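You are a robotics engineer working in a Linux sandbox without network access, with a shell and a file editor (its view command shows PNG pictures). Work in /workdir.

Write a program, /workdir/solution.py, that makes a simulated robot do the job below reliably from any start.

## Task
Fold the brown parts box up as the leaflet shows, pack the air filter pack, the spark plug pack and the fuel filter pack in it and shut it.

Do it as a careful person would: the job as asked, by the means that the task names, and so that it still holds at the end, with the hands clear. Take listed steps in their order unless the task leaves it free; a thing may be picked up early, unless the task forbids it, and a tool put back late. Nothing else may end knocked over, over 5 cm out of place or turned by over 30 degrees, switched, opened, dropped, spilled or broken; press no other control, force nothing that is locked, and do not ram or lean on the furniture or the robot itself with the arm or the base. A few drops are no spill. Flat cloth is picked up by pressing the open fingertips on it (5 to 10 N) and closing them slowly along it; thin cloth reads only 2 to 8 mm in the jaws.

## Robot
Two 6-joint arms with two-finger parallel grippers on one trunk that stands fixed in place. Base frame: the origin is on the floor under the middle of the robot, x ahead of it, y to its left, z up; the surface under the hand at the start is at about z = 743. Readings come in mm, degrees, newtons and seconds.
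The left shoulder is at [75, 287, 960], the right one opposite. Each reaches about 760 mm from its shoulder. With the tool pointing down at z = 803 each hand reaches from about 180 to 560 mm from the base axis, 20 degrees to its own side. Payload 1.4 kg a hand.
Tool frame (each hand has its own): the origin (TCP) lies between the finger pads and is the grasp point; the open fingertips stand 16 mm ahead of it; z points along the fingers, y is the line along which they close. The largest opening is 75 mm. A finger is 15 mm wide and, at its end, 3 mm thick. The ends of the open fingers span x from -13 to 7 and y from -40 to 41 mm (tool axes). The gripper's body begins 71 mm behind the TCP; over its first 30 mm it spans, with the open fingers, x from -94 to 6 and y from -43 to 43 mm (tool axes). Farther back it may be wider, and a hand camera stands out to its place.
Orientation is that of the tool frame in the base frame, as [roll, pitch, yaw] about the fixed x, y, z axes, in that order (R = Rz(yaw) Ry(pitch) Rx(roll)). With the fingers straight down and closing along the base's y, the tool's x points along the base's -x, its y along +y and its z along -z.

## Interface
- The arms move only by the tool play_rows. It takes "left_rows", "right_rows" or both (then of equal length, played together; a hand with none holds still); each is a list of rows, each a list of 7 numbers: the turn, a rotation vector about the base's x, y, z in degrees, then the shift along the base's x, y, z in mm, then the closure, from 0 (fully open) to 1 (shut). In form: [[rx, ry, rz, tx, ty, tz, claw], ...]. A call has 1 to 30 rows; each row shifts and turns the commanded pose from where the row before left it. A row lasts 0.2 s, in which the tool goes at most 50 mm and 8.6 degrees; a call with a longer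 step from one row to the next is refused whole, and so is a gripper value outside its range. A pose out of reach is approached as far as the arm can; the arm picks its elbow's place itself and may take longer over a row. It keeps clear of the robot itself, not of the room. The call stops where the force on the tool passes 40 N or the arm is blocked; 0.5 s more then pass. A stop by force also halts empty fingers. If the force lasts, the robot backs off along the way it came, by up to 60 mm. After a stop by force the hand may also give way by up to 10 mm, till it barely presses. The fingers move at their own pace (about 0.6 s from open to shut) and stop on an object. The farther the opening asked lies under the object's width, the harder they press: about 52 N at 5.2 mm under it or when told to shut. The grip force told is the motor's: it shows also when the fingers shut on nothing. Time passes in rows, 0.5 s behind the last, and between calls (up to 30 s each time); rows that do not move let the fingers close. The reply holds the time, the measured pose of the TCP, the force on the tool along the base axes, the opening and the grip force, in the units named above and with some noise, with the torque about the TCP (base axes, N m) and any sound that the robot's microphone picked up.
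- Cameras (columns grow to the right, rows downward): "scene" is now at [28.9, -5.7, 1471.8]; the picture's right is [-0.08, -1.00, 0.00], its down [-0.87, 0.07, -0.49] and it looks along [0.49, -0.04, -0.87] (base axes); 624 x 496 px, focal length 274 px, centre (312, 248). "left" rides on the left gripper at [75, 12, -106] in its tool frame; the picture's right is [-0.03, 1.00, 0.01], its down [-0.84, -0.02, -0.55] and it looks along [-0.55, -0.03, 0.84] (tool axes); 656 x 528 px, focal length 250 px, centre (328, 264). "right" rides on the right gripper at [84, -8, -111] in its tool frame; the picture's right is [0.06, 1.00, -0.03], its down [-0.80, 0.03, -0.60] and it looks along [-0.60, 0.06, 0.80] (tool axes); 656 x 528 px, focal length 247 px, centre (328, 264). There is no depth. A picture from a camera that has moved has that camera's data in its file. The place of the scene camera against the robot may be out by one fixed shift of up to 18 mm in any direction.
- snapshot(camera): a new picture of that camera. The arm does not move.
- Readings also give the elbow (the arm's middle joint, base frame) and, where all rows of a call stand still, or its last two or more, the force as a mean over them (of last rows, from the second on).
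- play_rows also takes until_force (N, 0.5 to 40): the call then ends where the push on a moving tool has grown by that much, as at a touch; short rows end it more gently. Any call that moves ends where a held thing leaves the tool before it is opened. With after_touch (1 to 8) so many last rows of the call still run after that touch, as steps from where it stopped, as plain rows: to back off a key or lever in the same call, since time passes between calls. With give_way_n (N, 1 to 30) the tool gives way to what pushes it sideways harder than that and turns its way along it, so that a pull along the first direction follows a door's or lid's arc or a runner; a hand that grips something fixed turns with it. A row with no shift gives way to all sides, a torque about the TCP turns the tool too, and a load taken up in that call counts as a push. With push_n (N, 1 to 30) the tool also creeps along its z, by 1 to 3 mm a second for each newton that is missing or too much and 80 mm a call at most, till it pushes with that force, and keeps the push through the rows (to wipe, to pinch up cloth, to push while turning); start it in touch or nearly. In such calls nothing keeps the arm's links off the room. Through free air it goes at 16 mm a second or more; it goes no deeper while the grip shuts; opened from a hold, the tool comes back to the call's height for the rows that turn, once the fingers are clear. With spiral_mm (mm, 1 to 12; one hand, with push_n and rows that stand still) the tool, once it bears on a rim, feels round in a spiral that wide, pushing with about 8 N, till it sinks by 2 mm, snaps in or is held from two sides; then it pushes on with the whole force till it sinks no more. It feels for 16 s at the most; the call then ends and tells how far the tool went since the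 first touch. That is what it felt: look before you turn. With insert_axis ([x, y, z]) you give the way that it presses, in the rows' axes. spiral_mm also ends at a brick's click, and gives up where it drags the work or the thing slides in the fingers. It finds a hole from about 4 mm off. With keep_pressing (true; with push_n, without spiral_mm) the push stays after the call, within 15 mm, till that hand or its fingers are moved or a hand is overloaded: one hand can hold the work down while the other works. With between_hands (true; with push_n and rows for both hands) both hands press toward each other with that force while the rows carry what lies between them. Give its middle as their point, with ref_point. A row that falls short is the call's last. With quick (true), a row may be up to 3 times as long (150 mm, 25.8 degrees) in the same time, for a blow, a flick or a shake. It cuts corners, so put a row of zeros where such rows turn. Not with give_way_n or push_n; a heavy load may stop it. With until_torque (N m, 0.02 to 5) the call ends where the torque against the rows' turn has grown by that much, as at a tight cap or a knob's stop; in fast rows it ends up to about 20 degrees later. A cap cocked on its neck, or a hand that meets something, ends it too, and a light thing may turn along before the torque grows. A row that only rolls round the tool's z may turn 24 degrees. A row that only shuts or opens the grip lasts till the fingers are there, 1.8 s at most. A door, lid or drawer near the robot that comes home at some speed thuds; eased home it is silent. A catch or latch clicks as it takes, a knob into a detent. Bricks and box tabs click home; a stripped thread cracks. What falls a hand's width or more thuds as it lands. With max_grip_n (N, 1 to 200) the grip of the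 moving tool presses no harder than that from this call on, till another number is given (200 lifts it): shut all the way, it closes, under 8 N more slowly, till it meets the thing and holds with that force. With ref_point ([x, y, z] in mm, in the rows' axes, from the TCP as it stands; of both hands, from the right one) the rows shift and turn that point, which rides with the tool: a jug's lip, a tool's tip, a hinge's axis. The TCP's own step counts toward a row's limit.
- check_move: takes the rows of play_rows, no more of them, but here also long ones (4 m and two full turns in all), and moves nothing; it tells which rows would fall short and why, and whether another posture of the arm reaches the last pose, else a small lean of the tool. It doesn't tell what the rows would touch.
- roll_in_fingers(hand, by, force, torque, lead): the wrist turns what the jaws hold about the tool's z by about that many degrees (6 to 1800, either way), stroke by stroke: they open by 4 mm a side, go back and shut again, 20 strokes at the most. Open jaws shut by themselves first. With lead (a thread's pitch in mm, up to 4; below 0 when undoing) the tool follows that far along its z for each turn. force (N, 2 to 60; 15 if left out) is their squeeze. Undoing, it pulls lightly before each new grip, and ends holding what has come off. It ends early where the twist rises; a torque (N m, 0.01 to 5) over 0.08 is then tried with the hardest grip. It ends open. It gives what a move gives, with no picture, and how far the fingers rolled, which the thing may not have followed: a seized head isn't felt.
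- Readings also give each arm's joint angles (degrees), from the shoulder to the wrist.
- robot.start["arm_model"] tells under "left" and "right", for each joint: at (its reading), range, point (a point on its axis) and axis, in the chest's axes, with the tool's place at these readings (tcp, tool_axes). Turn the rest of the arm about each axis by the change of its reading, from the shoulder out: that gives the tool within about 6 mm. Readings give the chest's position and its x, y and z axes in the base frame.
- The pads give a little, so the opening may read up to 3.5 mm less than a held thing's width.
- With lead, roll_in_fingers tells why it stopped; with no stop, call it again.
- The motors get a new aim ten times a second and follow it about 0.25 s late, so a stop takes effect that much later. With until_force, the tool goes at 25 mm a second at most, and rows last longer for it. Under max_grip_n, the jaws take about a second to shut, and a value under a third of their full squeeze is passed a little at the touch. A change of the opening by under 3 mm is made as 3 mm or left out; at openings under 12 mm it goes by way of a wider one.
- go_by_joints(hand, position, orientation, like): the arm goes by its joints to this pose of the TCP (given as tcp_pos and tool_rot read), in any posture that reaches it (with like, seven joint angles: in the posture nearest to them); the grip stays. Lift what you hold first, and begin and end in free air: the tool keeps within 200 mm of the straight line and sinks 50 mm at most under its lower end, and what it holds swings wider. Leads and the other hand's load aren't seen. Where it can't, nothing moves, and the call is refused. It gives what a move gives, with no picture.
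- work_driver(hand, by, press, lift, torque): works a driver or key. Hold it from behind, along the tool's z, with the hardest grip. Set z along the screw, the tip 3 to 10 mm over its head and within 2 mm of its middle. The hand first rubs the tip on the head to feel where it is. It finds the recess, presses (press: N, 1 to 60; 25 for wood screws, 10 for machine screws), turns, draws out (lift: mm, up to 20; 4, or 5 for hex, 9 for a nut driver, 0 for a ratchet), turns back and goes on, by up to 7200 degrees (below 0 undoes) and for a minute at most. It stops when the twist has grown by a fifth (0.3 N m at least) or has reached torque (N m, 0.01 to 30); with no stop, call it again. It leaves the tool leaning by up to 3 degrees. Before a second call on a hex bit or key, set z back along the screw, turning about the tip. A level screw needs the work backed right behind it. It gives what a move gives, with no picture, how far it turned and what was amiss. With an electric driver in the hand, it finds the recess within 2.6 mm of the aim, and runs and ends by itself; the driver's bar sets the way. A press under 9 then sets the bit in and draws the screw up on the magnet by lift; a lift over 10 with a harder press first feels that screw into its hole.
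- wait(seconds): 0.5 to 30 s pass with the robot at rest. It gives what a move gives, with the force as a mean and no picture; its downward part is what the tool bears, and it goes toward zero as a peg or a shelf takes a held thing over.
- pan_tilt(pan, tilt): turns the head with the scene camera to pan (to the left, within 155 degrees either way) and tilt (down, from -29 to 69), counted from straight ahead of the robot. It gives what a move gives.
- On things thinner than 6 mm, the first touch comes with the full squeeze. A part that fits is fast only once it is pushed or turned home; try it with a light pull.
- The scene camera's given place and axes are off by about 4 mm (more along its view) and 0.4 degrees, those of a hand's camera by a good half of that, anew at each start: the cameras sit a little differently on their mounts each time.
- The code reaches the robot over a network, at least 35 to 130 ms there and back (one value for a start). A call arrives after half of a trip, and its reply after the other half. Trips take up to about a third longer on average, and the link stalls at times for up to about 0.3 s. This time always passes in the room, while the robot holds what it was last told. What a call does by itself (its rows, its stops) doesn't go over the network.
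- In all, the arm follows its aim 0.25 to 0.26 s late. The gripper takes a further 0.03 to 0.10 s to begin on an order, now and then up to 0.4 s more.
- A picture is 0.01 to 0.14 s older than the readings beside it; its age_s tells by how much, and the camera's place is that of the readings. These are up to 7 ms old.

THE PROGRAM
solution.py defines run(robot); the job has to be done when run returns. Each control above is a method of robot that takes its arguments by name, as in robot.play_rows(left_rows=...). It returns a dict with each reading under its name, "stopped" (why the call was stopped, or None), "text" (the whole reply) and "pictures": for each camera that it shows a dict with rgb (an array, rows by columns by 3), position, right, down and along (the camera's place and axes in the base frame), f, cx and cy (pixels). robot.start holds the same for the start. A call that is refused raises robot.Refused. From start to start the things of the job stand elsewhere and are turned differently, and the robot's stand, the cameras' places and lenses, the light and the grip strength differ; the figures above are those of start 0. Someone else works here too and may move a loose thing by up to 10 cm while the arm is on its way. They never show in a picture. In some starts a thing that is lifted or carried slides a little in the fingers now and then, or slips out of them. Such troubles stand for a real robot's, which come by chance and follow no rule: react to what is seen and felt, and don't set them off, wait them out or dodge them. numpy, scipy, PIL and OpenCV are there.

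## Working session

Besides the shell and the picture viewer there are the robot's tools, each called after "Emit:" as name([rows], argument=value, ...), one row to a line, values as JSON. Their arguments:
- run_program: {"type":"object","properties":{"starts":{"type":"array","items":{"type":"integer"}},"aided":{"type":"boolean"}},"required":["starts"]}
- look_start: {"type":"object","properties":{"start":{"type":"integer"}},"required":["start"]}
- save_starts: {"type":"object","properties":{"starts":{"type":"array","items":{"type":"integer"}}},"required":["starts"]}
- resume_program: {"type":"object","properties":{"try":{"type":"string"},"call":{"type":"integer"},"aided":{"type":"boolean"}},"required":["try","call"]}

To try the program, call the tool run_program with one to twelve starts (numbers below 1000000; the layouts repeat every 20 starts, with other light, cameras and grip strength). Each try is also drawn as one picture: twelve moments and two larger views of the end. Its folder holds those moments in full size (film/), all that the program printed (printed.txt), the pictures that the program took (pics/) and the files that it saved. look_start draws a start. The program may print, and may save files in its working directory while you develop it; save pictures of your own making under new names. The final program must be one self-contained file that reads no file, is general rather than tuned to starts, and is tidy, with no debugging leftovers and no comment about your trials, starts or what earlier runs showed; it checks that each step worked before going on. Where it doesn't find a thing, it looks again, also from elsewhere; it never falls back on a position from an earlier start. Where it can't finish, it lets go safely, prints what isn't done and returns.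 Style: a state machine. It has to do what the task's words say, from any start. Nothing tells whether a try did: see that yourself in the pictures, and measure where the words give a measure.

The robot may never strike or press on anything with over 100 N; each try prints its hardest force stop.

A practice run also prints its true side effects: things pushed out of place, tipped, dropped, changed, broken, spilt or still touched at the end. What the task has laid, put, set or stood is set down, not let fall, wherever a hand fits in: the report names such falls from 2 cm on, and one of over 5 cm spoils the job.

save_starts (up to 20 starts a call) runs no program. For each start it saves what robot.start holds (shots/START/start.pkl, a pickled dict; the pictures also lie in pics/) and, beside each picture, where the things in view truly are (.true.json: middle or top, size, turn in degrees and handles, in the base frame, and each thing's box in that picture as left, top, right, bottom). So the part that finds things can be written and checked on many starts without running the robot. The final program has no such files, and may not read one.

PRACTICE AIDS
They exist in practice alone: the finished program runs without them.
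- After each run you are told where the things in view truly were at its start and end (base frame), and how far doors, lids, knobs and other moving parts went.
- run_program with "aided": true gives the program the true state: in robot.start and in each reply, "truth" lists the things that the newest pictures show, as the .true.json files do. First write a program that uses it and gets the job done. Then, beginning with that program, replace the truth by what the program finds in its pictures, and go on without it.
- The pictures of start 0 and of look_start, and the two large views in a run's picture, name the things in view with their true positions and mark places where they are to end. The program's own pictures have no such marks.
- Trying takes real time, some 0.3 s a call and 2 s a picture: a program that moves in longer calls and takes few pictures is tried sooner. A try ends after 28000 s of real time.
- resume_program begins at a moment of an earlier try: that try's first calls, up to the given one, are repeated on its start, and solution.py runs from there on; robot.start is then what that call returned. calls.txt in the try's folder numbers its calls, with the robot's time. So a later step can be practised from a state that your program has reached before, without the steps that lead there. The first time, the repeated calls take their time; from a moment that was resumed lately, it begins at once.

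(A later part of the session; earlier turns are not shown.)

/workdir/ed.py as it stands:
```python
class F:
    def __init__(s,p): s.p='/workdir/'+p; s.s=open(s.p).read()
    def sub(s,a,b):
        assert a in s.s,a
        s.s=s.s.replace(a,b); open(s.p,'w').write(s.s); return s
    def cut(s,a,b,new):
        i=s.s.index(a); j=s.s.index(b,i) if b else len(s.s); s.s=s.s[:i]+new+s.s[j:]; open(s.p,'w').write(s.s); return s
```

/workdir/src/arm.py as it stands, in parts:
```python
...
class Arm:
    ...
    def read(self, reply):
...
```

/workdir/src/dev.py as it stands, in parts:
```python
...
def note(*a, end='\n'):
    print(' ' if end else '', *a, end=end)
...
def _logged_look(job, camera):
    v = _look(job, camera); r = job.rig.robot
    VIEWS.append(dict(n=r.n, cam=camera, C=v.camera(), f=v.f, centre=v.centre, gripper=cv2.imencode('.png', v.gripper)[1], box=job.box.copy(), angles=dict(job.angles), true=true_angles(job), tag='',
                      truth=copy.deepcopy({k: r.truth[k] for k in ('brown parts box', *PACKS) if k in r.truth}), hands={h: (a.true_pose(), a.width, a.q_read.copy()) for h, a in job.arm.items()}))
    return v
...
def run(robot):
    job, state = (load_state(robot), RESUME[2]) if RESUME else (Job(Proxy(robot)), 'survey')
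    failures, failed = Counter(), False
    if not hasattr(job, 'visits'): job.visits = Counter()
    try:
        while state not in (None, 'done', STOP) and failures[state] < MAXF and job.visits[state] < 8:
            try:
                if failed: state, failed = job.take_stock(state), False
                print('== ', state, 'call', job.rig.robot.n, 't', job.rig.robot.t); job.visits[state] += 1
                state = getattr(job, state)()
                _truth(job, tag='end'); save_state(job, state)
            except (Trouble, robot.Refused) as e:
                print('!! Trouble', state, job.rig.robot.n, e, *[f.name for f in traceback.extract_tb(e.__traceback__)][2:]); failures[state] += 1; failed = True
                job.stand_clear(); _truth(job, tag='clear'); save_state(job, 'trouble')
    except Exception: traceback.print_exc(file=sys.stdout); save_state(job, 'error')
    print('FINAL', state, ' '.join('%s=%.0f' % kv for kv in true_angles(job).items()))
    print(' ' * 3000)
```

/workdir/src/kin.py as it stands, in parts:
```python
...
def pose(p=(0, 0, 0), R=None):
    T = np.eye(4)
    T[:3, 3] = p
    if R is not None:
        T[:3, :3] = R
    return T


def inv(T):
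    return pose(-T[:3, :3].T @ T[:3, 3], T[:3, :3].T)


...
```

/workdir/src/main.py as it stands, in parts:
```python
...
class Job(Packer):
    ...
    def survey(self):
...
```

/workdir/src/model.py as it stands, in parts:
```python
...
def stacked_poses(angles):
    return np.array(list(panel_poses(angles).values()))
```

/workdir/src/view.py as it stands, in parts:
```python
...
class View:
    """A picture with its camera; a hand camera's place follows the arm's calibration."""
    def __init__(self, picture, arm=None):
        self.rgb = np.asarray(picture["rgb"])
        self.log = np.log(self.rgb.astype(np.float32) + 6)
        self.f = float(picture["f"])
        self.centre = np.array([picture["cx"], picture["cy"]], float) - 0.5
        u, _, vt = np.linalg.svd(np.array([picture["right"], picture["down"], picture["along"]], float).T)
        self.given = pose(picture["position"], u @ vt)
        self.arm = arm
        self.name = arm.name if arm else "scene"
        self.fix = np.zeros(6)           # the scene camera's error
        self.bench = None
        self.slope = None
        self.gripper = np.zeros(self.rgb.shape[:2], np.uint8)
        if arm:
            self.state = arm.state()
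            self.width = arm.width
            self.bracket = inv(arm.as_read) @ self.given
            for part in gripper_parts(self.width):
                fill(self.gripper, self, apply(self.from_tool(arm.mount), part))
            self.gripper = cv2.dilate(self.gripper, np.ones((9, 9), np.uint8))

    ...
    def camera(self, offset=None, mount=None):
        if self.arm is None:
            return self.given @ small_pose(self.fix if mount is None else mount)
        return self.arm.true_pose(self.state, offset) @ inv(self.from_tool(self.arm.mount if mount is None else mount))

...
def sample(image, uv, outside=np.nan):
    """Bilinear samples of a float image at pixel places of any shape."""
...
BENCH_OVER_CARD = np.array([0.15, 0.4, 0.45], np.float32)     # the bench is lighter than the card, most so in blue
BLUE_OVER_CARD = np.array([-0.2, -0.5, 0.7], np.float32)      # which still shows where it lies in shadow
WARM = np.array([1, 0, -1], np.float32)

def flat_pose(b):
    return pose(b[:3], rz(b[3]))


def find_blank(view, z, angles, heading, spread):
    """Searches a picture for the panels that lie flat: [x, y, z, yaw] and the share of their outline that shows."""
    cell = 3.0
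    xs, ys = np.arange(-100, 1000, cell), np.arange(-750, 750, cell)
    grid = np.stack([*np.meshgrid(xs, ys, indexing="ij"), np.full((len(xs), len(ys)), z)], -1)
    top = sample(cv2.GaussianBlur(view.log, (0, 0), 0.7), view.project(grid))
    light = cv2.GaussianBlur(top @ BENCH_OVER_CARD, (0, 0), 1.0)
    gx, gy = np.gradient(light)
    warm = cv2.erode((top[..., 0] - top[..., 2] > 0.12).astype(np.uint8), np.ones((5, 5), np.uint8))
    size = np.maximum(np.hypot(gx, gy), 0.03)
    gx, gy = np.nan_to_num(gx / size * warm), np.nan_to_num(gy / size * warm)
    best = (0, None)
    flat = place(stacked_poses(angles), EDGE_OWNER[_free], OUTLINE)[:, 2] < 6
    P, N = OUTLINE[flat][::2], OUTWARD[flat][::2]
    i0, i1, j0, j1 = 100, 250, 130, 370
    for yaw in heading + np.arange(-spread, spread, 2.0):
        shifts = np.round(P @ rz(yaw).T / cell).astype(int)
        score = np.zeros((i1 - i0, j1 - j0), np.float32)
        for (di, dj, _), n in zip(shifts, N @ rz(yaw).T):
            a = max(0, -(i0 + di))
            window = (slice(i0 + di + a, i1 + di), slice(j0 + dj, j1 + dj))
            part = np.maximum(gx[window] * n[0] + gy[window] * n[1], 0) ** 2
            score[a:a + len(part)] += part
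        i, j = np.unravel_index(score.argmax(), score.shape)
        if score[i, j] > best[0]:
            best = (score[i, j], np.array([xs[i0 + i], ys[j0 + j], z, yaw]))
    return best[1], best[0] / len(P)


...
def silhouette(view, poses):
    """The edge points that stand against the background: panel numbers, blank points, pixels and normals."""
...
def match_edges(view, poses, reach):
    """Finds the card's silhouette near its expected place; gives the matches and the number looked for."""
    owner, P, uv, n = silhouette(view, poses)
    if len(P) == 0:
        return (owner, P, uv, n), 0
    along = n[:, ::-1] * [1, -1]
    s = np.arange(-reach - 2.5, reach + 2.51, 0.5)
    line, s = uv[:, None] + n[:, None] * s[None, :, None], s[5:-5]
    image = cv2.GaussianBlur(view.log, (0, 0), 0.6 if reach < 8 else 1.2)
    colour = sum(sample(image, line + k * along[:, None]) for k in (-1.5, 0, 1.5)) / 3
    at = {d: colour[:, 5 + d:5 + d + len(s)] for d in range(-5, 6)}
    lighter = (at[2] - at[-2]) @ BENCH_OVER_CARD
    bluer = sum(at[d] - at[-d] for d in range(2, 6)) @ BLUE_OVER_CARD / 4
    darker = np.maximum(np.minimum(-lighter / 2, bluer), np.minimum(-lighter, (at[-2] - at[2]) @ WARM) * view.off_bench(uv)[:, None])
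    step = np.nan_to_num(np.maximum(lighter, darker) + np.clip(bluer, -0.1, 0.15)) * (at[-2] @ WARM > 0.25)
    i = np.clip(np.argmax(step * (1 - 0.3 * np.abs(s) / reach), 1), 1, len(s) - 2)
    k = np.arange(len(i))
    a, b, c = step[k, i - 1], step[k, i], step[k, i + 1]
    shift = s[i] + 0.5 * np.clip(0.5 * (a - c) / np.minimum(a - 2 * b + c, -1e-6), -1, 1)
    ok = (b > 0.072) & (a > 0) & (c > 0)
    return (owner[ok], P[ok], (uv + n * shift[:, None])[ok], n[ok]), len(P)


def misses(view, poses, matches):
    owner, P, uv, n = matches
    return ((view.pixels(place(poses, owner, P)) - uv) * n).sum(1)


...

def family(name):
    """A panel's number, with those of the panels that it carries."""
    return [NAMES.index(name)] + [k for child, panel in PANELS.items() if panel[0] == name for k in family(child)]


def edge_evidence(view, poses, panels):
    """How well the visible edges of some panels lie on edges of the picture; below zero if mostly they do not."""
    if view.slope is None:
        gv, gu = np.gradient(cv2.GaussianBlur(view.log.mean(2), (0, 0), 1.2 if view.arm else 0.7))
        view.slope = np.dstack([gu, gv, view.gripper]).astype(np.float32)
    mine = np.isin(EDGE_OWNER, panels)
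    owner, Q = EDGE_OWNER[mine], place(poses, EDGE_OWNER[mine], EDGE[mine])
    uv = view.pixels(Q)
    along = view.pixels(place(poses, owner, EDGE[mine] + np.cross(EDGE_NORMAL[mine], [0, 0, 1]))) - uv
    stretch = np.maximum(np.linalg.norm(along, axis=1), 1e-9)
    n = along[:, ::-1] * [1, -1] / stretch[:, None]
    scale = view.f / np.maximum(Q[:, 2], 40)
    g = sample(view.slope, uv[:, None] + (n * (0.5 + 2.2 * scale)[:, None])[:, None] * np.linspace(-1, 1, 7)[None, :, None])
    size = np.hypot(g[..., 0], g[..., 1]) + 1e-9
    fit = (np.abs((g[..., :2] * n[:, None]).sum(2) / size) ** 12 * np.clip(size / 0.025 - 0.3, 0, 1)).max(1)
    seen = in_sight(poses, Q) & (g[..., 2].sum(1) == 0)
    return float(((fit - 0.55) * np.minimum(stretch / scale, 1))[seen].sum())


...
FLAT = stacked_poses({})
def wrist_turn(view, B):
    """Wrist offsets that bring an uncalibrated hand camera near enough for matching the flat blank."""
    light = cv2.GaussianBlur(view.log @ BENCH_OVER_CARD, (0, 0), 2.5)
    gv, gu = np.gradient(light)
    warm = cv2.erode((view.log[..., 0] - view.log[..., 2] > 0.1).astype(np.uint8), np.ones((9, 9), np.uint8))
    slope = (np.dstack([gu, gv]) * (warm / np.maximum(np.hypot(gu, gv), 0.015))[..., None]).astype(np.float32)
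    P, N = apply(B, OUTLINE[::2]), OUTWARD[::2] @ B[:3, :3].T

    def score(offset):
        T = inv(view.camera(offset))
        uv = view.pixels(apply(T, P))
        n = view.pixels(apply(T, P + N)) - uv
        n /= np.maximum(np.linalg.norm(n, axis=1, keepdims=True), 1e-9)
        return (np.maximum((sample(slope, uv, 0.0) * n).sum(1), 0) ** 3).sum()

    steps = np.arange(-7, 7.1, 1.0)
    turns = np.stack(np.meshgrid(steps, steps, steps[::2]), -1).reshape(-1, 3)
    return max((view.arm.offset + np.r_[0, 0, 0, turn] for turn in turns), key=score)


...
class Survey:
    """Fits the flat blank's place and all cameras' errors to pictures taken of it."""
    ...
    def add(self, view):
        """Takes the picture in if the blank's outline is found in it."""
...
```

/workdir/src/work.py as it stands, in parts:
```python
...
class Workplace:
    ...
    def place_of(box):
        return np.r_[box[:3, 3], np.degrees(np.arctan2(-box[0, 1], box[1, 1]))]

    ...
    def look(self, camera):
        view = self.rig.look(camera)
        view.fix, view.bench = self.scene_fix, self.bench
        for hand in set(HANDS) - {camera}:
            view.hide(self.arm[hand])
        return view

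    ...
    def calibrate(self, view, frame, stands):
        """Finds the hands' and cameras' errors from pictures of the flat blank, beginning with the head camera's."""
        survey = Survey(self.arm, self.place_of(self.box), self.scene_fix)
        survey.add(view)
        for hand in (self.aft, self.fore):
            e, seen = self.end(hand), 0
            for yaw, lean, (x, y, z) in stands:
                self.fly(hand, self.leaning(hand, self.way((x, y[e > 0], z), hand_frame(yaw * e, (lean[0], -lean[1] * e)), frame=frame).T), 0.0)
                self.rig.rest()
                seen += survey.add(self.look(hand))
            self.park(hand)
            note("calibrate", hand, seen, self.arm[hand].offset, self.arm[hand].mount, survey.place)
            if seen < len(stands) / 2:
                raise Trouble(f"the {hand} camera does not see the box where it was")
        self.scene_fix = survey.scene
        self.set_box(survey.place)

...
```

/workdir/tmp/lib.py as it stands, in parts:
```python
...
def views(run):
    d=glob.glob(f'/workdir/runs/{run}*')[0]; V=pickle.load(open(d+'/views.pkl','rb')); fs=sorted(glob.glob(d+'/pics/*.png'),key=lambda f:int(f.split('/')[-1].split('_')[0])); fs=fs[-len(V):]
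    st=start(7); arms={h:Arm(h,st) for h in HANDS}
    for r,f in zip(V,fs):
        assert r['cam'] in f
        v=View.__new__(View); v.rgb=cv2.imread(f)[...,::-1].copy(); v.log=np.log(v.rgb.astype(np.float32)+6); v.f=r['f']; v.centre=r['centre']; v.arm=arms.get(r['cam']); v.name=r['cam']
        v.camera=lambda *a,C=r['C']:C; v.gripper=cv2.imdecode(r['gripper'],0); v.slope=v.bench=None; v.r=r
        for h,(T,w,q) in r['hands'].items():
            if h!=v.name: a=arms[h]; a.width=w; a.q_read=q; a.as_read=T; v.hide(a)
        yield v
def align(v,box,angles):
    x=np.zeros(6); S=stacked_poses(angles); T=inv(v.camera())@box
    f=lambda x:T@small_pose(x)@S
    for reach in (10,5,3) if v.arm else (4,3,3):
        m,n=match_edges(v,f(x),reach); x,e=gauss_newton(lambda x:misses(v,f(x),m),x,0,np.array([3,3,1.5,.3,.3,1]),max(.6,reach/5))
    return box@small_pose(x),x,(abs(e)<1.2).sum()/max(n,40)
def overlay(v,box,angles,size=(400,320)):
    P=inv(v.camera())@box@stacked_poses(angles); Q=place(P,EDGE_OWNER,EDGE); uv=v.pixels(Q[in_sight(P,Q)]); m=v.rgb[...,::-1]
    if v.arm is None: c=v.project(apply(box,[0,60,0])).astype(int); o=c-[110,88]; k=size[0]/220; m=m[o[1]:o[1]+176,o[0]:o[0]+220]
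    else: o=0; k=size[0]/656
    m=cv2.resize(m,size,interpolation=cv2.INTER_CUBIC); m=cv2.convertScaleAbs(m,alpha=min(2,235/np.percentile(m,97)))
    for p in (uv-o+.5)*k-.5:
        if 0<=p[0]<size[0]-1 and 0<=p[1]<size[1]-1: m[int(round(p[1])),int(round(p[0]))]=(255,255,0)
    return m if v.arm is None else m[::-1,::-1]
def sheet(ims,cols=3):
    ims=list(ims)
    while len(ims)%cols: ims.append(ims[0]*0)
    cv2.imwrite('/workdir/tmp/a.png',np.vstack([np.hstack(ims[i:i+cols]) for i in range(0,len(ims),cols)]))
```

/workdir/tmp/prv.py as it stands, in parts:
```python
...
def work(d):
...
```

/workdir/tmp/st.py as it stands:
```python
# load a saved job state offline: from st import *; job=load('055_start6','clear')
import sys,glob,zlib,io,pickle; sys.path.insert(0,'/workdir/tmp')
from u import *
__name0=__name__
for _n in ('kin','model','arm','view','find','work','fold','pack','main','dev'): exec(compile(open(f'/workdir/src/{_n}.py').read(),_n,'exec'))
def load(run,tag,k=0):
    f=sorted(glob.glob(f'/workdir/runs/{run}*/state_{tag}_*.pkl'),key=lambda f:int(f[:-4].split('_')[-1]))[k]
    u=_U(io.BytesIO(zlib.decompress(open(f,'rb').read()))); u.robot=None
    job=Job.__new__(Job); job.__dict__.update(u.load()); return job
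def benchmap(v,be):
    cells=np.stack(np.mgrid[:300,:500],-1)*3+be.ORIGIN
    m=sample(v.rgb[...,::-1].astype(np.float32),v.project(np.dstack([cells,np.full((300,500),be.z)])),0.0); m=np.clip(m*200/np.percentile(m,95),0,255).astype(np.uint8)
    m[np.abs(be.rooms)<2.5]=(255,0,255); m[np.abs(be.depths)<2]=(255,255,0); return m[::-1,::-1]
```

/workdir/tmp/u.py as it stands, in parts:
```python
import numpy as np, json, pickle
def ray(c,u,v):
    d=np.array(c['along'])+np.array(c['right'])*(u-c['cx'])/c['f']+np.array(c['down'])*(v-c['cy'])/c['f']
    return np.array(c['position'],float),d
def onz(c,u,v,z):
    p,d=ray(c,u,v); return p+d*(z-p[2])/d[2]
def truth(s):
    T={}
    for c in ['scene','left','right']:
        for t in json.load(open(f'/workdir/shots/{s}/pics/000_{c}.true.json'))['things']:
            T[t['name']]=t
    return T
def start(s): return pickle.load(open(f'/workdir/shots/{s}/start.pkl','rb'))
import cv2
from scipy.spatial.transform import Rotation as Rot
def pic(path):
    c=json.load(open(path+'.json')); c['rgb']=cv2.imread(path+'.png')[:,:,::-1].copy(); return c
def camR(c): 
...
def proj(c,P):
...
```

View /workdir/tmp/a.png

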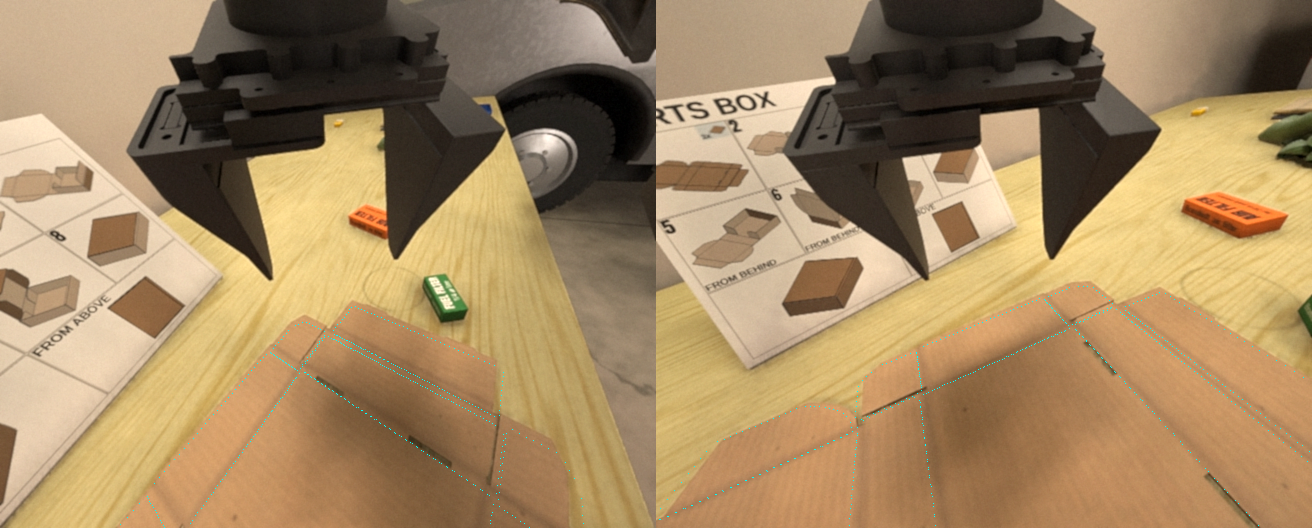

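```bash
cd /workdir/tmp && cat col.py | head -30; nproc; cat > col2.py <<'E'
from lib import *
import multiprocessing as mp
def one(run):
    out={}
    for v in views(run):
        if any(v.r['angles'].values()) : break
        if v.name in out or v.r['n']<7: continue
        P=inv(v.camera())@v.r['box']@FLAT
        o,_,uv,n=silhouette(v,P)
        if len(uv)<40: continue
        d=25 if v.arm else 7
        a,b=sample(v.log,uv-n*d),sample(v.log,uv+n*d)
        out[v.name]=(np.nanmedian(a,0),np.nanmedian(b-a,0))
    return run,out
runs=[r.split('/')[-1] for r in sorted(glob.glob('/workdir/runs/0[78][269]_*')) if r.split('/')[-1][:3] in ('076','079','082')]
for run,out in mp.Pool(2).map(one,runs):
    print(run[-2:],*['%s card %.2f %.2f diff %5.2f %5.2f %5.2f |'%(k[0],c[0]-c[1],c[1]-c[2],*d) for k,(c,d) in sorted(out.items()) if k!='right'])
E
python3 col2.py
```

```text
from lib import *
import lib, multiprocessing as mp
old=lib.match_edges
def mk(kc,kn,thr,Y,half=5):
  def match_edges(view, poses, reach):
    owner, P, uv, n = silhouette(view, poses)
    if len(P) == 0:
        return (owner, P, uv, n), 0
    along = n[:, ::-1] * [1, -1]
    s = np.arange(-reach, reach + .01, 0.5)
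    line = uv[:, None] + n[:, None] * np.arange(-reach - half/2, reach + half/2+.01, 0.5)[None, :, None]
    image = cv2.GaussianBlur(view.log, (0, 0), 0.6 if reach < 8 else 1.2)
    colour = sum(sample(image, line + k * along[:, None]) for k in (-1.5, 0, 1.5)) / 3
    at=lambda d:colour[:,half+d:half+d+len(s)]
    step=(at(2)-at(-2))@BENCH_OVER_CARD
    hue=kc*sum(at(d)-at(-d) for d in range(2,half+1))@np.array(Y)/(half-1)
    warm=np.array([1,0,-1.])
    dark=np.maximum(np.minimum(-step,(at(-2)-at(2))@warm)*view.off_bench(uv)[:,None],np.minimum(-kn*step,hue))
    step=np.nan_to_num(np.maximum(step,dark)+np.clip(hue,-.1,.15))*(at(-2)@warm>0.25)
    i = np.clip(np.argmax(step * (1 - 0.3 * np.abs(s) / reach), 1), 1, step.shape[1] - 2)
    k = np.arange(len(i))
    a, b, c = step[k, i - 1], step[k, i], step[k, i + 1]
    shift = s[i] + 0.5 * np.clip(0.5 * (a - c) / np.minimum(a - 2 * b + c, -1e-6), -1, 1)
    ok = (b > thr) & (a > 0) & (c > 0)
    return (owner[ok], P[ok], (uv + n * shift[:, None])[ok], n[ok]), len(P)
  return match_edges
Y1=(0,-1,1); Y2=(-.3,-.7,1)
Ms=[old,mk(1,.5,.09,Y1),mk(1,.5,.09,Y2),mk(1,1,.09,Y2),mk(1,.25,.08,Y2),mk(1.5,.5,.11,Y2),mk(.7,.5,.07,Y2)]
def one(run):
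    out=[]
2
31 l card 0.26 0.32 diff  0.28  0.43  0.37 | s card 0.26 0.30 diff  0.23  0.39  0.29 |
32 l card 0.17 0.38 diff  0.47  0.54  0.40 | s card 0.24 0.39 diff  0.41  0.47  0.35 |
34 l card 0.26 0.36 diff  0.25  0.46  0.49 | s card 0.34 0.33 diff  0.24  0.44  0.47 |
35 l card 0.24 0.29 diff  0.24  0.40  0.28 | s card 0.27 0.42 diff  0.24  0.39  0.30 |
37 l card 0.18 0.33 diff  0.25  0.31  0.44 | s card 0.13 0.28 diff  0.21  0.26  0.40 |
38 l card 0.14 0.26 diff  0.21  0.30  0.35 | s card 0.12 0.23 diff  0.30  0.38  0.41 |
39 l card 0.15 0.28 diff  0.30  0.39  0.56 | s card 0.21 0.33 diff  0.30  0.40  0.56 |
40 l card 0.28 0.30 diff  0.39  0.52  0.60 | s card 0.28 0.31 diff  0.30  0.42  0.50 |
42 l card 0.22 0.45 diff  0.47  0.49  0.76 | s card 0.20 0.47 diff  0.39  0.42  0.64 |
41 l card 0.25 0.35 diff  0.20  0.33  0.51 | s card 0.21 0.43 diff  0.19  0.24  0.43 |
43 l card 0.26 0.31 diff  0.14  0.17  0.25 | s card 0.22 0.30 diff  0.11  0.13  0.22 |
44 l card 0.26 0.37 diff  0.21  0.32  0.47 | s card 0.13 0.49 diff  0.16  0.26  0.43 |
45 l card 0.21 0.22 diff  0.45  0.50  0.53 | s card 0.23 0.34 diff  0.40  0.46  0.50 |
46 l card 0.18 0.46 diff  0.45  0.49  0.57 | s card 0.18 0.52 diff  0.33  0.38  0.41 |
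47 l card 0.13 0.28 diff  0.32  0.35  0.48 | s card 0.20 0.18 diff  0.25  0.25  0.36 |
48 l card 0.29 0.31 diff  0.18  0.27  0.38 | s card 0.25 0.29 diff  0.13  0.23  0.35 |
49 l card 0.16 0.50 diff  0.39  0.49  0.46 | s card 0.23 0.40 diff  0.39  0.48  0.45 |
53 l card 0.13 0.38 diff  0.40  0.45  0.43 | s card 0.17 0.29 diff  0.36  0.40  0.38 |
56 l card 0.27 0.29 diff  0.13  0.29  0.30 | s card 0.21 0.27 diff  0.12  0.26  0.26 |
58 l card 0.15 0.37 diff  0.09  0.19  0.32 | s card 0.20 0.27 diff  0.10  0.20  0.33 |
60 l card 0.18 0.24 diff  0.36  0.48  0.58 | s card 0.29 0.26 diff  0.25  0.36  0.49 |
61 l card 0.22 0.42 diff  0.23  0.34  0.46 | s card 0.23 0.41 diff  0.15  0.27  0.38 |
62 l card 0.16 0.32 diff  0.32  0.34  0.48 | s card 0.17 0.26 diff  0.27  0.27  0.39 |
63 l card 0.28 0.37 diff  0.11  0.24  0.17 | s card 0.23 0.38 diff  0.06  0.17  0.11 |
64 l card 0.21 0.30 diff  0.41  0.40  0.51 | s card 0.25 0.27 diff  0.37  0.36  0.47 |
65 l card 0.21 0.34 diff  0.42  0.47  0.60 | s card 0.26 0.35 diff  0.38  0.42  0.55 |
66 l card 0.24 0.36 diff  0.47  0.60  0.66 | s card 0.15 0.52 diff  0.37  0.49  0.56 |
67 l card 0.18 0.30 diff  0.37  0.49  0.42 | s card 0.21 0.40 diff  0.28  0.41  0.32 |
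68 l card 0.16 0.22 diff  0.10  0.24  0.27 | s card 0.26 0.26 diff  0.04  0.20  0.22 |
69 l card 0.17 0.38 diff  0.27  0.30  0.50 | s card 0.21 0.35 diff  0.29  0.31  0.49 |
70 l card 0.17 0.49 diff  0.24  0.41  0.36 | s card 0.25 0.43 diff  0.27  0.43  0.39 |
71 l card 0.17 0.41 diff  0.28  0.39  0.55 | s card 0.24 0.37 diff  0.24  0.36  0.49 |
78 l card 0.25 0.40 diff  0.13  0.25  0.34 | s card 0.25 0.37 diff  0.16  0.30  0.37 |
```

```bash
cd /workdir && python3 - <<'E'
from ed import F
f=F('src/view.py')
f.sub("""        self.bench = None
        self.slope = None
""","""        self.bench = None
        self.tint = np.zeros(3, np.float32)
        self.slope = None
""")
f.sub("BLUE_OVER_CARD = np.array([-0.2, -0.5, 0.7], np.float32)      # which still shows where it lies in shadow\n","")
f.sub("""    bluer = sum(at[d] - at[-d] for d in range(2, 6)) @ BLUE_OVER_CARD / 4
    darker = np.maximum(np.minimum(-lighter / 2, bluer),""","""    tinted = sum(at[d] - at[-d] for d in range(2, 6)) @ view.tint / 4
    darker = np.maximum(np.minimum(-lighter / 2, tinted),""")
f.sub("np.clip(bluer, -0.1, 0.15)","np.clip(tinted, -0.1, 0.15)")
f.sub("def misses(view, poses, matches):",'''def bench_tint(view, poses):
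    """The way in which the bench's hue differs from the card's, which still shows where they are equally light."""
    _, _, uv, n = silhouette(view, poses)
    step = np.nanmedian(np.vstack([sample(view.log, uv + n * d) - sample(view.log, uv - n * d) for d in (4, 5, 6, 7)]), 0)
    step -= step.mean()
    return step / max(np.linalg.norm(step), 0.08)


def misses(view, poses, matches):''')
f.sub("light = cv2.GaussianBlur(view.log @ BENCH_OVER_CARD, (0, 0), 2.5)","light = cv2.GaussianBlur(view.log @ (BENCH_OVER_CARD + 2 * view.tint), (0, 0), 2.5)")
f.sub("light = cv2.GaussianBlur(top @ BENCH_OVER_CARD, (0, 0), 1.0)","light = cv2.GaussianBlur(top @ (BENCH_OVER_CARD + view.tint), (0, 0), 1.0)")
f.cut("def family(name):","def edge_evidence","")
E
cat tmp/u.py | head -30; cat runs/082_start63/pics/007_left.json; sed -n 30,60p tmp/col.py
```

```text
import numpy as np, json, pickle
def ray(c,u,v):
    d=np.array(c['along'])+np.array(c['right'])*(u-c['cx'])/c['f']+np.array(c['down'])*(v-c['cy'])/c['f']
    return np.array(c['position'],float),d
def onz(c,u,v,z):
    p,d=ray(c,u,v); return p+d*(z-p[2])/d[2]
def truth(s):
    T={}
    for c in ['scene','left','right']:
        for t in json.load(open(f'/workdir/shots/{s}/pics/000_{c}.true.json'))['things']:
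            T[t['name']]=t
    return T
def start(s): return pickle.load(open(f'/workdir/shots/{s}/start.pkl','rb'))
import cv2
from scipy.spatial.transform import Rotation as Rot
def pic(path):
    c=json.load(open(path+'.json')); c['rgb']=cv2.imread(path+'.png')[:,:,::-1].copy(); return c
def camR(c): 
    return np.array([c['right'],c['down'],c['along']]).T
def proj(c,P):
    q=(np.asarray(P,float)-c['position'])@camR(c)
    return q[...,:2]/q[...,2:]*c['f']+[c['cx'],c['cy']]
{"position": [322.6, 95.9, 1010.0], "right": [0.7997, 0.5842, 0.1385], "down": [0.2974, -0.5859, 0.7538], "along": [0.5216, -0.5617, -0.6423], "f": 235.2, "cx": 328.0, "cy": 264.0, "age_s": 0.017}    out=[]
    for i,v in enumerate(views(run)):
        a=v.r['angles']; t=v.r['true']
        if v.r['n']<60 or (i%3 and '43' not in run) or not t or max(abs(a[k]-t[k]) for k in t)>24 or np.linalg.norm(v.r['box'][:2,3]-v.r['truth']['brown parts box']['centre'][:2])>14: continue
        if len(silhouette(v,inv(v.camera())@v.r['box']@stacked_poses(a))[0])<40: continue
        a={**a,**t}; row=[v.arm is None]
        for m in Ms:
            lib.match_edges=m; row+=[align(v,v.r['box'],a)[2],align(v,v.r['box']@pose([28,25,0]),a)[2]]
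        out.append(row)
    return np.array(out).reshape(-1,1+2*len(Ms))
if __name__=='__main__':
    runs=[r.split('/')[-1] for r in sorted(glob.glob('/workdir/runs/07[69]_*'))]
    R=mp.Pool(2).map(one,runs)
    for r,x in zip(runs,R): print(r[-2:],len(x),(x[x[:,0]==0,1::2].mean(0)*100).round())
    for sc in (0,1):
        A=np.vstack(R); A=A[A[:,0]==sc]; print(A[:,1::2].mean(0),np.percentile(A[:,1::2],10,0),np.percentile(A[:,2::2],90,0),sep='\n')
```

```bash
cd /workdir && python3 - <<'E'
from ed import F
f=F('src/view.py')
f.sub("self.tint = np.zeros(3, np.float32)","self.tint = USUAL_TINT")
f.sub("WARM = np","USUAL_TINT = np.array([-0.7, 0.25, 0.45], np.float32)         # and less red\nWARM = np")
f=F('src/work.py')
f.sub("""        self.bench = None
        self.box =""","""        self.bench, self.tint = None, USUAL_TINT
        self.box =""")
f.sub("view.fix, view.bench = self.scene_fix, self.bench","view.fix, view.bench, view.tint = self.scene_fix, self.bench, self.tint")
f.sub("""        survey.add(view)
        for hand in (self.aft""","""        survey.add(view)
        self.tint = bench_tint(view, inv(view.camera(mount=survey.scene)) @ flat_pose(survey.place) @ FLAT)
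        note("tint", self.tint * 10)
        for hand in (self.aft""")
f=F('src/dev.py')
f.sub("    if not hasattr(job, 'visits'): job.visits = Counter()\n","    if not hasattr(job, 'tint'): job.tint = USUAL_TINT\n")
f.sub("f=v.f, centre","tint=v.tint, f=v.f, centre")
f=F('tmp/lib.py')
f.sub("        yield v\n","        if tint is None and r['n']>=7 and v.arm is None: tint=bench_tint(v,inv(v.camera())@r['box']@stacked_poses(r['angles']))\n        v.tint=r.get('tint',USUAL_TINT if tint is None else tint)\n        yield v\n")
f.sub("    for r,f in zip(V,fs):","    tint=None\n    for r,f in zip(V,fs):")
E
cd tmp; cat > col.py <<'E'
from lib import *
import lib, multiprocessing as mp
new=lib.match_edges
s=open('/workdir/src_bak082/view.py').read(); s=s[s.index('def match_edges'):s.index('def misses')]
BLUE_OVER_CARD = np.array([-0.2, -0.5, 0.7], np.float32); exec(s); old=match_edges
Ms=[old,new]
def one(run):
    out=[]
    for i,v in enumerate(views(run)):
        a=v.r['angles']; t=v.r['true']
        if (v.r['n']<60 or i%3) and '63' not in run or not t or max(abs(a[k]-t[k]) for k in t)>24 or np.linalg.norm(v.r['box'][:2,3]-v.r['truth']['brown parts box']['centre'][:2])>14: continue
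        if len(silhouette(v,inv(v.camera())@v.r['box']@stacked_poses(a))[0])<40: continue
        a={**a,**t}; row=[v.arm is None]
        for m in Ms:
            lib.match_edges=m; row+=[align(v,v.r['box'],a)[2],align(v,v.r['box']@pose([28,25,0]),a)[2]]
        out.append(row)
    return np.array(out).reshape(-1,1+2*len(Ms)),v.tint
if __name__=='__main__':
    runs=[r.split('/')[-1] for r in sorted(glob.glob('/workdir/runs/079_*')+glob.glob('/workdir/runs/082_*'))]
    R=mp.Pool(2).map(one,runs)
    for r,(x,t) in zip(runs,R): print(r[-2:],len(x),(x[x[:,0]==0,1::2].mean(0)*100).round(),(x[x[:,0]==1,1::2].mean(0)*100).round(),t)
    for sc in (0,1):
        A=np.vstack([r[0] for r in R]); A=A[A[:,0]==sc]; print(A[:,1::2].mean(0),np.percentile(A[:,1::2],10,0),np.percentile(A[:,2::2],90,0))
E
python3 col.py
```

```text
41 33 [82. 82.] [69. 68.] [-0.56 -0.23  0.79]
43 17 [83. 84.] [92. 91.] [-0.5  -0.29  0.79]
44 27 [89. 90.] [77. 76.] [-0.62 -0.14  0.77]
45 13 [95. 96.] [89. 89.] [-0.7   0.13  0.57]
46 17 [87. 88.] [73. 73.] [-0.46  0.01  0.45]
47 34 [84. 84.] [68. 68.] [-0.49 -0.33  0.81]
48 36 [86. 86.] [87. 88.] [-0.68 -0.05  0.73]
49 33 [91. 92.] [75. 75.] [-0.59  0.5   0.08]
53 34 [79. 79.] [87. 87.] [-0.26  0.24  0.02]
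56 32 [79. 87.] [88. 89.] [-0.82  0.39  0.43]
58 29 [81. 81.] [86. 86.] [-0.68 -0.05  0.73]
60 32 [86. 86.] [80. 81.] [-0.69 -0.03  0.72]
61 12 [80. 79.] [95. 95.] [-0.71  0.02  0.7 ]
62 34 [85. 85.] [76. 76.] [-0.48 -0.33  0.81]
63 11 [42. 62.] [92. 98.] [-0.63  0.75 -0.11]
64 30 [88. 89.] [87. 88.] [-0.32 -0.49  0.81]
65 33 [87. 87.] [90. 90.] [-0.58 -0.21  0.79]
66 59 [88. 89.] [78. 79.] [-0.77  0.14  0.63]
67 33 [82. 86.] [83. 86.] [-0.67  0.74 -0.06]
68 31 [80. 83.] [83. 85.] [-0.81  0.31  0.5 ]
69 35 [88. 88.] [81. 82.] [-0.46 -0.35  0.81]
70 36 [80. 86.] [85. 87.] [-0.78  0.59  0.19]
71 36 [89. 90.] [81. 80.] [-0.71 -0.    0.71]
78 35 [84. 85.] [87. 88.] [-0.76  0.13  0.63]
[0.84 0.86] [0.64 0.68] [0.34 0.34]
[0.82 0.82] [0.66 0.67] [0.35 0.36]
```

```bash
cd /workdir/tmp; cat > sv.py <<'E'
from st import *
run='082_start63'
job=load(run,'trouble',0); V=pickle.load(open(f'/workdir/runs/{run}/views.pkl','rb'))
def mk(r):
    p=pic(f'/workdir/runs/{run}/pics/%03d_%s'%(r['n'],r['cam'])); a=job.arm.get(r['cam'])
    if a: a.as_read,a.width,a.q_read=r['hands'][r['cam']]
    return View(p,a)
s=Survey(job.arm,job.place_of(job.box),np.zeros(6)); v=mk(V[0]); s.add(v)
tint=bench_tint(v, inv(v.camera(mount=s.scene)) @ flat_pose(s.place) @ FLAT); print(tint*10)
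for r in V[1:3]:
    v=mk(r); v.tint=tint; print(wrist_turn(v,flat_pose(s.place))); s.add(v); print(job.arm['left'].offset)
E
python3 sv.py
```

```text
  survey scene 0.96
[-6.4  7.6 -1.2]Traceback (most recent call last):
  File "/workdir/tmp/sv.py", line 11, in <module>
    v=mk(r); v.tint=tint; print(wrist_turn(v,flat_pose(s.place))); s.add(v); print(job.arm['left'].offset)
  File "/workdir/tmp/sv.py", line 5, in mk
    p=pic(f'/workdir/runs/{run}/pics/%03d_%s'%(r['n'],r['cam'])); a=job.arm.get(r['cam'])
  File "/workdir/tmp/u.py", line 17, in pic
    c=json.load(open(path+'.json')); c['rgb']=cv2.imread(path+'.png')[:,:,::-1].copy(); return c
                ~~~~^^^^^^^^^^^^^^
FileNotFoundError: [Errno 2] No such file or directory: '/workdir/runs/082_start63/pics/006_left.json'
```

```bash
cd /workdir/tmp; sed -i "s/(r\['n'\],r\['cam'\])/(r['n']+1,r['cam'])/; s/v=mk(V\[0\])/V[0]['n']=2; v=mk(V[0])/" sv.py; python3 sv.py
```

```text
  survey scene 0.96
[-6.4  7.6 -1.2]
[0. 0. 0. 1. 1. 1.]
  survey left 0.7
[-0.1 -0.   0.   0.9  0.4  0.2]
[-0.1 -0.   0.   0.9  0.4  1.2]
  survey left 0.8
[-0.1 -0.  -0.   1.5  0.1  0.2]
```

```bash
cd /workdir; grep -h "calibrate" runs/08[2]*/printed.txt runs/079*/printed.txt | grep " 4 \[" | sed -E 's/ +/ /g' | cut -c11-100 | head -44; cd tmp; cat > v.py <<'E'
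from lib import *
ims=[]
for v in views('082_start61'):
    if v.name=='left' and 288<=v.r['n']<=342: ims.append(overlay(v,v.r['box'],{**v.r['angles'],**v.r['true']},(440,354))); print(v.r['n'])
sheet(ims[-6:],3)
E
python3 v.py
```

```text
 left 4 [ 0.3 1.5 -2.6 6.6 2.7 -2.9] [-0.4 1.1 6.6 -0.1 -0.1 0. ] [377.7 -90.9 742.2 -2.9]
 right 4 [ 1.1 -0.8 0.3 -0.4 0.5 -0.2] [-1. 0.9 4.4 0. -0.1 0.2] [384.6 -85.7 737.1 -2.4]
 left 4 [ 0.2 -0. -0.3 -0.8 1.7 -5.6] [-1.5 0.9 1.3 -0.1 -0.1 -0. ] [375.5 -82.7 735.7 1.3
 right 4 [ 1.6 -0.5 0. -1.7 3.4 0.5] [ 0.4 -3.1 4.1 0.1 -0.1 -0.1] [374.9 -85.8 736.4 1.5]
 left 4 [-0.4 -0. 0.5 -3.9 0. 2.7] [-2.5 1.1 -4.3 0. -0.1 -0.1] [407.5 -86.7 738.5 1.5]
 right 4 [-2.3 0.1 -0. 0.8 -1.6 0.1] [-1.8 -0.7 -4.1 -0. 0.2 0.3] [396.5 -92.3 742.2 0.3]
 left 4 [ 0. -0.1 -0.1 -0.5 0.5 -2. ] [ 0.2 -1.1 3.3 -0. 0. -0.2] [403.1 -84.7 747.6 0.4]
 right 4 [-0.1 0. -0.3 0.5 1.5 2.4] [-3.3 -1.7 2.6 0.2 -0.1 0. ] [400.9 -87.6 747.3 0.4]
 left 4 [ 0.5 -0.1 -0. -0.8 2.9 -2.7] [-2.3 0.6 4.7 -0.1 -0.1 -0.2] [403.2 -93.9 743. 0.5]
 right 4 [-0.3 0.2 -0.4 1.6 -0. -3.4] [-1.2 -1.8 2.1 0.2 0.1 0.1] [ 393.8 -101.9 743.9 -0.
 left 4 [-0.3 0. -0.5 -1. -0.2 -2.9] [-2.3 -0.2 -3.1 -0. -0. 0.1] [392.1 -81.7 749.7 -0.4]
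 right 4 [ 0.6 -0.5 0.2 -2.9 1.3 3.6] [ 1.2 -0.7 3.8 0.1 0.1 0.2] [394.5 -79.9 748.8 -0.2]
 right 4 [ 0. 0.2 -0.1 -0.4 0.5 0.5] [ 0.4 -0.4 1.7 -0. -0.1 0. ] [395.3 91.3 736.4 178.1]
 left 4 [ 0.6 -0.2 0.3 -1.7 1.7 1.7] [-1.7 -0.4 3. 0.1 -0.1 0.1] [397.6 89.7 735.5 177.9]
 left 4 [-0.2 -0.1 0.1 1.3 0.8 1. ] [ 0.3 0.8 3.7 -0.1 0. -0. ] [401.4 -82.9 743.8 1.5]
 right 4 [-0.8 -0.1 0. 1.3 -1.3 4.3] [-1. 1.6 -3.8 0. -0. 0.1] [401.6 -81.3 743.6 1.4]
 left 4 [-0.6 0.4 0.1 -3.4 -1.4 -4.5] [-0.7 -2.3 -6. 0. 0. 0.1] [404.4 -77.6 728.1 0.6]
 right 4 [-2.3 0.3 -0.1 0.8 -2.1 0.3] [-0.8 -0.7 -1.5 0.1 0.2 0.1] [396.3 -80.8 732.4 -0.3
 left 4 [ 0. 0.1 0.7 -4.8 0.6 2.1] [-1.5 0.3 1. 0.2 -0.1 0. ] [401.5 -84.5 736.3 -1.9]
 right 4 [-1.7 0.1 -0.1 0. -1. 0.8] [-1.2 -0.1 -0.8 -0. -0. 0.2] [393.2 -89.7 741.3 -2.8]
 right 4 [ 0.6 0.1 0.7 -2.3 -0.4 2.8] [ 0.2 -0.2 -1.6 -0. 0.1 0.2] [407.6 57.4 747.2 174.6
 left 4 [ 0.9 -0.2 0.3 -3.6 1.7 -2. ] [-2.2 0.6 1.5 -0. -0.1 0.1] [414.2 51.2 748.5 173.9]
 left 4 [ 0.8 1.6 -2.9 6.8 2.5 -2.5] [-3.4 0.6 -3.8 -0.3 -0. 0.1] [389.8 -95.5 742.1 0.6]
 right 4 [ 1. -1. 0.5 -0.5 0.4 -0.1] [-1.4 -1.3 -1.3 0.1 -0. 0. ] [397.9 -87.8 737.2 1. ]
 left 4 [-0.2 0.3 -0.8 2.3 -0.1 -0.1] [ 1.3 -0.1 2.9 0. 0.2 -0.1] [395.3 -76.7 739.7 0.1]
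 right 4 [-0.5 0.2 -0.6 3.4 0.5 0.9] [ 1.1 -1.9 3.3 0.1 -0. -0. ] [392.3 -77.8 740.6 -0.3]
 left 4 [-0.5 0. 0.3 -3.8 0.1 2.8] [-1.6 1. -1.9 0. -0.1 -0.1] [407.9 -86. 739.8 1.2]
 right 4 [-2.4 -0. -0.1 0.8 -1.3 0.3] [-2.7 -0.6 1.4 -0.1 0.1 0.1] [396.7 -92.1 743.8 -0. 
 left 4 [-0.1 -0.1 -0. -0.6 0.7 -2.3] [-4.2 1.5 -6.5 -0.2 -0.2 0.2] [393.8 -80.4 747.2 -1.
 right 4 [-0.1 -0.2 0. 0.2 1.5 2.8] [ 0.2 1.2 -1.6 -0.1 0. 0.1] [390.2 -83.8 747.9 -2.1]
 left 4 [ 0.7 0.3 -0.1 -1. 2.9 -3. ] [-1.3 -0.2 3.4 0. -0.1 0.1] [396.6 -70.8 740.4 2.7]
 right 4 [-0.4 0.1 -0.6 1.7 -0.1 -3.7] [-0.9 1. 0.9 -0.1 0. 0.1] [389.8 -77.6 744.1 2.2]
 left 4 [-0.3 0.1 -0.4 -1.1 -0.5 -3.3] [-2. 0. -2.9 -0.1 -0.1 0. ] [392. -84.4 748.7 -0.5]
 right 4 [ 0.7 -0.5 0.3 -3. 1.4 3.5] [-1.2 0.4 -0.5 0. -0.2 -0.1] [395.6 -82. 748.1 -0.2]
 right 4 [-0.2 0.1 -0.1 -0.5 0.3 0.2] [-0.1 0.5 1.1 -0.1 0. -0.1] [386.5 76.3 737. 175.9]
 left 4 [ 0.6 -0.2 0.3 -1.8 1.8 1.9] [-0.1 -1.7 1.6 0. 0.1 0.1] [388.5 75.2 736.2 175.7]
 left 4 [-0.1 0.2 0.2 1. 0.8 0.8] [-0.1 0.7 2.5 -0. -0. -0. ] [399.2 -84.6 741. 1.2]
 right 4 [-0.9 -0.2 0.3 1.2 -1.3 4.5] [-1.3 -0.5 -1. -0.1 -0.1 -0.1] [399.7 -83.1 743.3 1.
 left 4 [-0.7 0. -0.3 2.1 -0.4 1.5] [-3.3 -0.2 -2.9 -0. -0.2 -0.1] [389.6 -87.4 753.8 0.1]
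 right 4 [ 1. -0.8 0.6 -3.1 -0.1 -0.7] [-0.3 -0.9 -0.7 0.1 -0.2 -0. ] [400.6 -80.2 750.7 1
 left 4 [ 0.5 -0.1 -0.2 -0.4 2.1 -2. ] [-1.7 1.2 -0.8 0. -0. 0. ] [392.4 -82.9 733.9 -2.8]
 right 4 [ 0.3 -0.2 0.1 -0.3 1.3 -0.1] [ 1. -1. 2.5 0.1 0. 0. ] [390.5 -84.9 733.8 -2.9]
 right 4 [ 0.6 0.1 0.4 -2.1 -0.3 2.9] [ 1.7 -1.5 2. 0.1 0.1 0.1] [380.2 97.7 748.3 178.4]
 left 4 [ 0.9 -0.4 0.7 -3.7 1.7 -2. ] [-3.1 -0. -0.4 0.2 -0.2 0.1] [386.3 92.4 748. 177.9]
291
309
312
317
336
339
341
```

View /workdir/tmp/a.png

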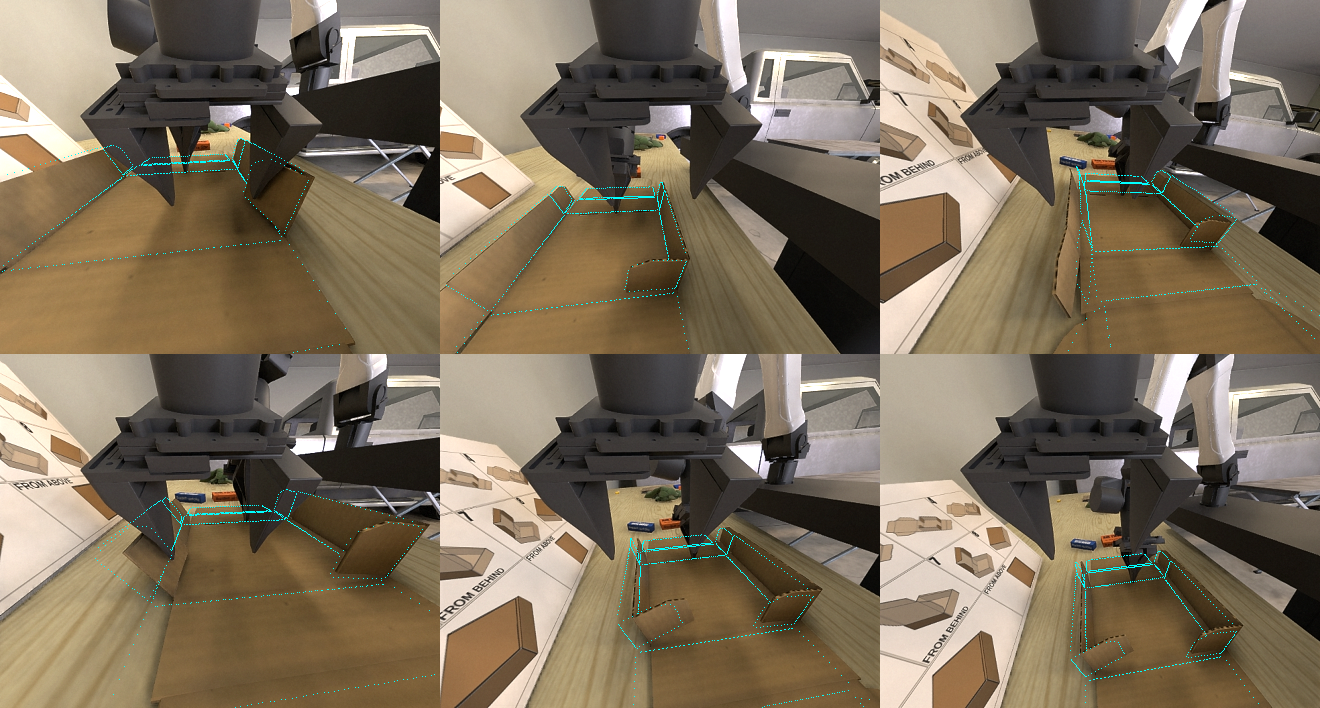

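```bash
cd /workdir; python3 - <<'E'
import glob,re,numpy as np
for f in sorted(glob.glob('runs/079*/printed.txt')+glob.glob('runs/082*/printed.txt')):
    out=[]; st=''
    for l in open(f):
        if l.startswith('=='): st=l.split()[1]
        for m in re.finditer(r'locate (left|right) ([\d.]+) \[([^\]]*)\] (\{[^}]*\})',l):
            d=np.array(m.group(3).split(),float)
            if np.hypot(*d)>7 and float(m.group(2))>.45: out.append('%s/%s %s %.0f,%.0f'%(st,''.join(re.findall(r"'(.*?)'",m.group(4))[-1:]),m.group(1)[0],*d))
    print(f[14:16],'; '.join(out)[:330])
E
```

```text
41 ears/bear+ l 13,4; ears/ r -8,-4; wings/wing- l 7,-6; wings/wing- l 8,-7; back/ r 1,10; press/lid l -3,-6
43 
44 sides/side+ r 8,0; wings/wing- l 9,-2; wings/wing- l 13,-10
45 
46 
47 wings/wing- l 8,-6; press/lid l 1,-7
48 back/ l 1,12; press/lid r -0,-15
49 press/lid l -10,-2; press/ r -1,7; press/lid l 1,-16
53 wings/wing- l 7,-6; press/lid l 3,-8
56 sides/side- r 8,-1; wings/wing- l 6,-5; press/lid l 3,-14
58 
60 wings/wing- l 8,-2; press/lid l -7,3; press/lid l 2,-12
61 ears/bear+ l 15,7; ears/bear+ l 17,7
62 press/lid l 0,-7
63 
64 press/lid l 2,-16
65 press/lid l -8,3; press/lid l 2,-7
66 wings/wing- l 8,-2; wings/flap l -8,-0
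67 sides/side- r -6,4; sides/side+ r 9,-4; press/lid l 1,-8
68 wings/flap r -5,7; press/lid r 0,-15
69 sides/side+ r 6,-5; press/lid l 1,-10
70 press/lid l 2,-14
71 
78 ears/inner l -1,7; press/lid r 2,-9
```

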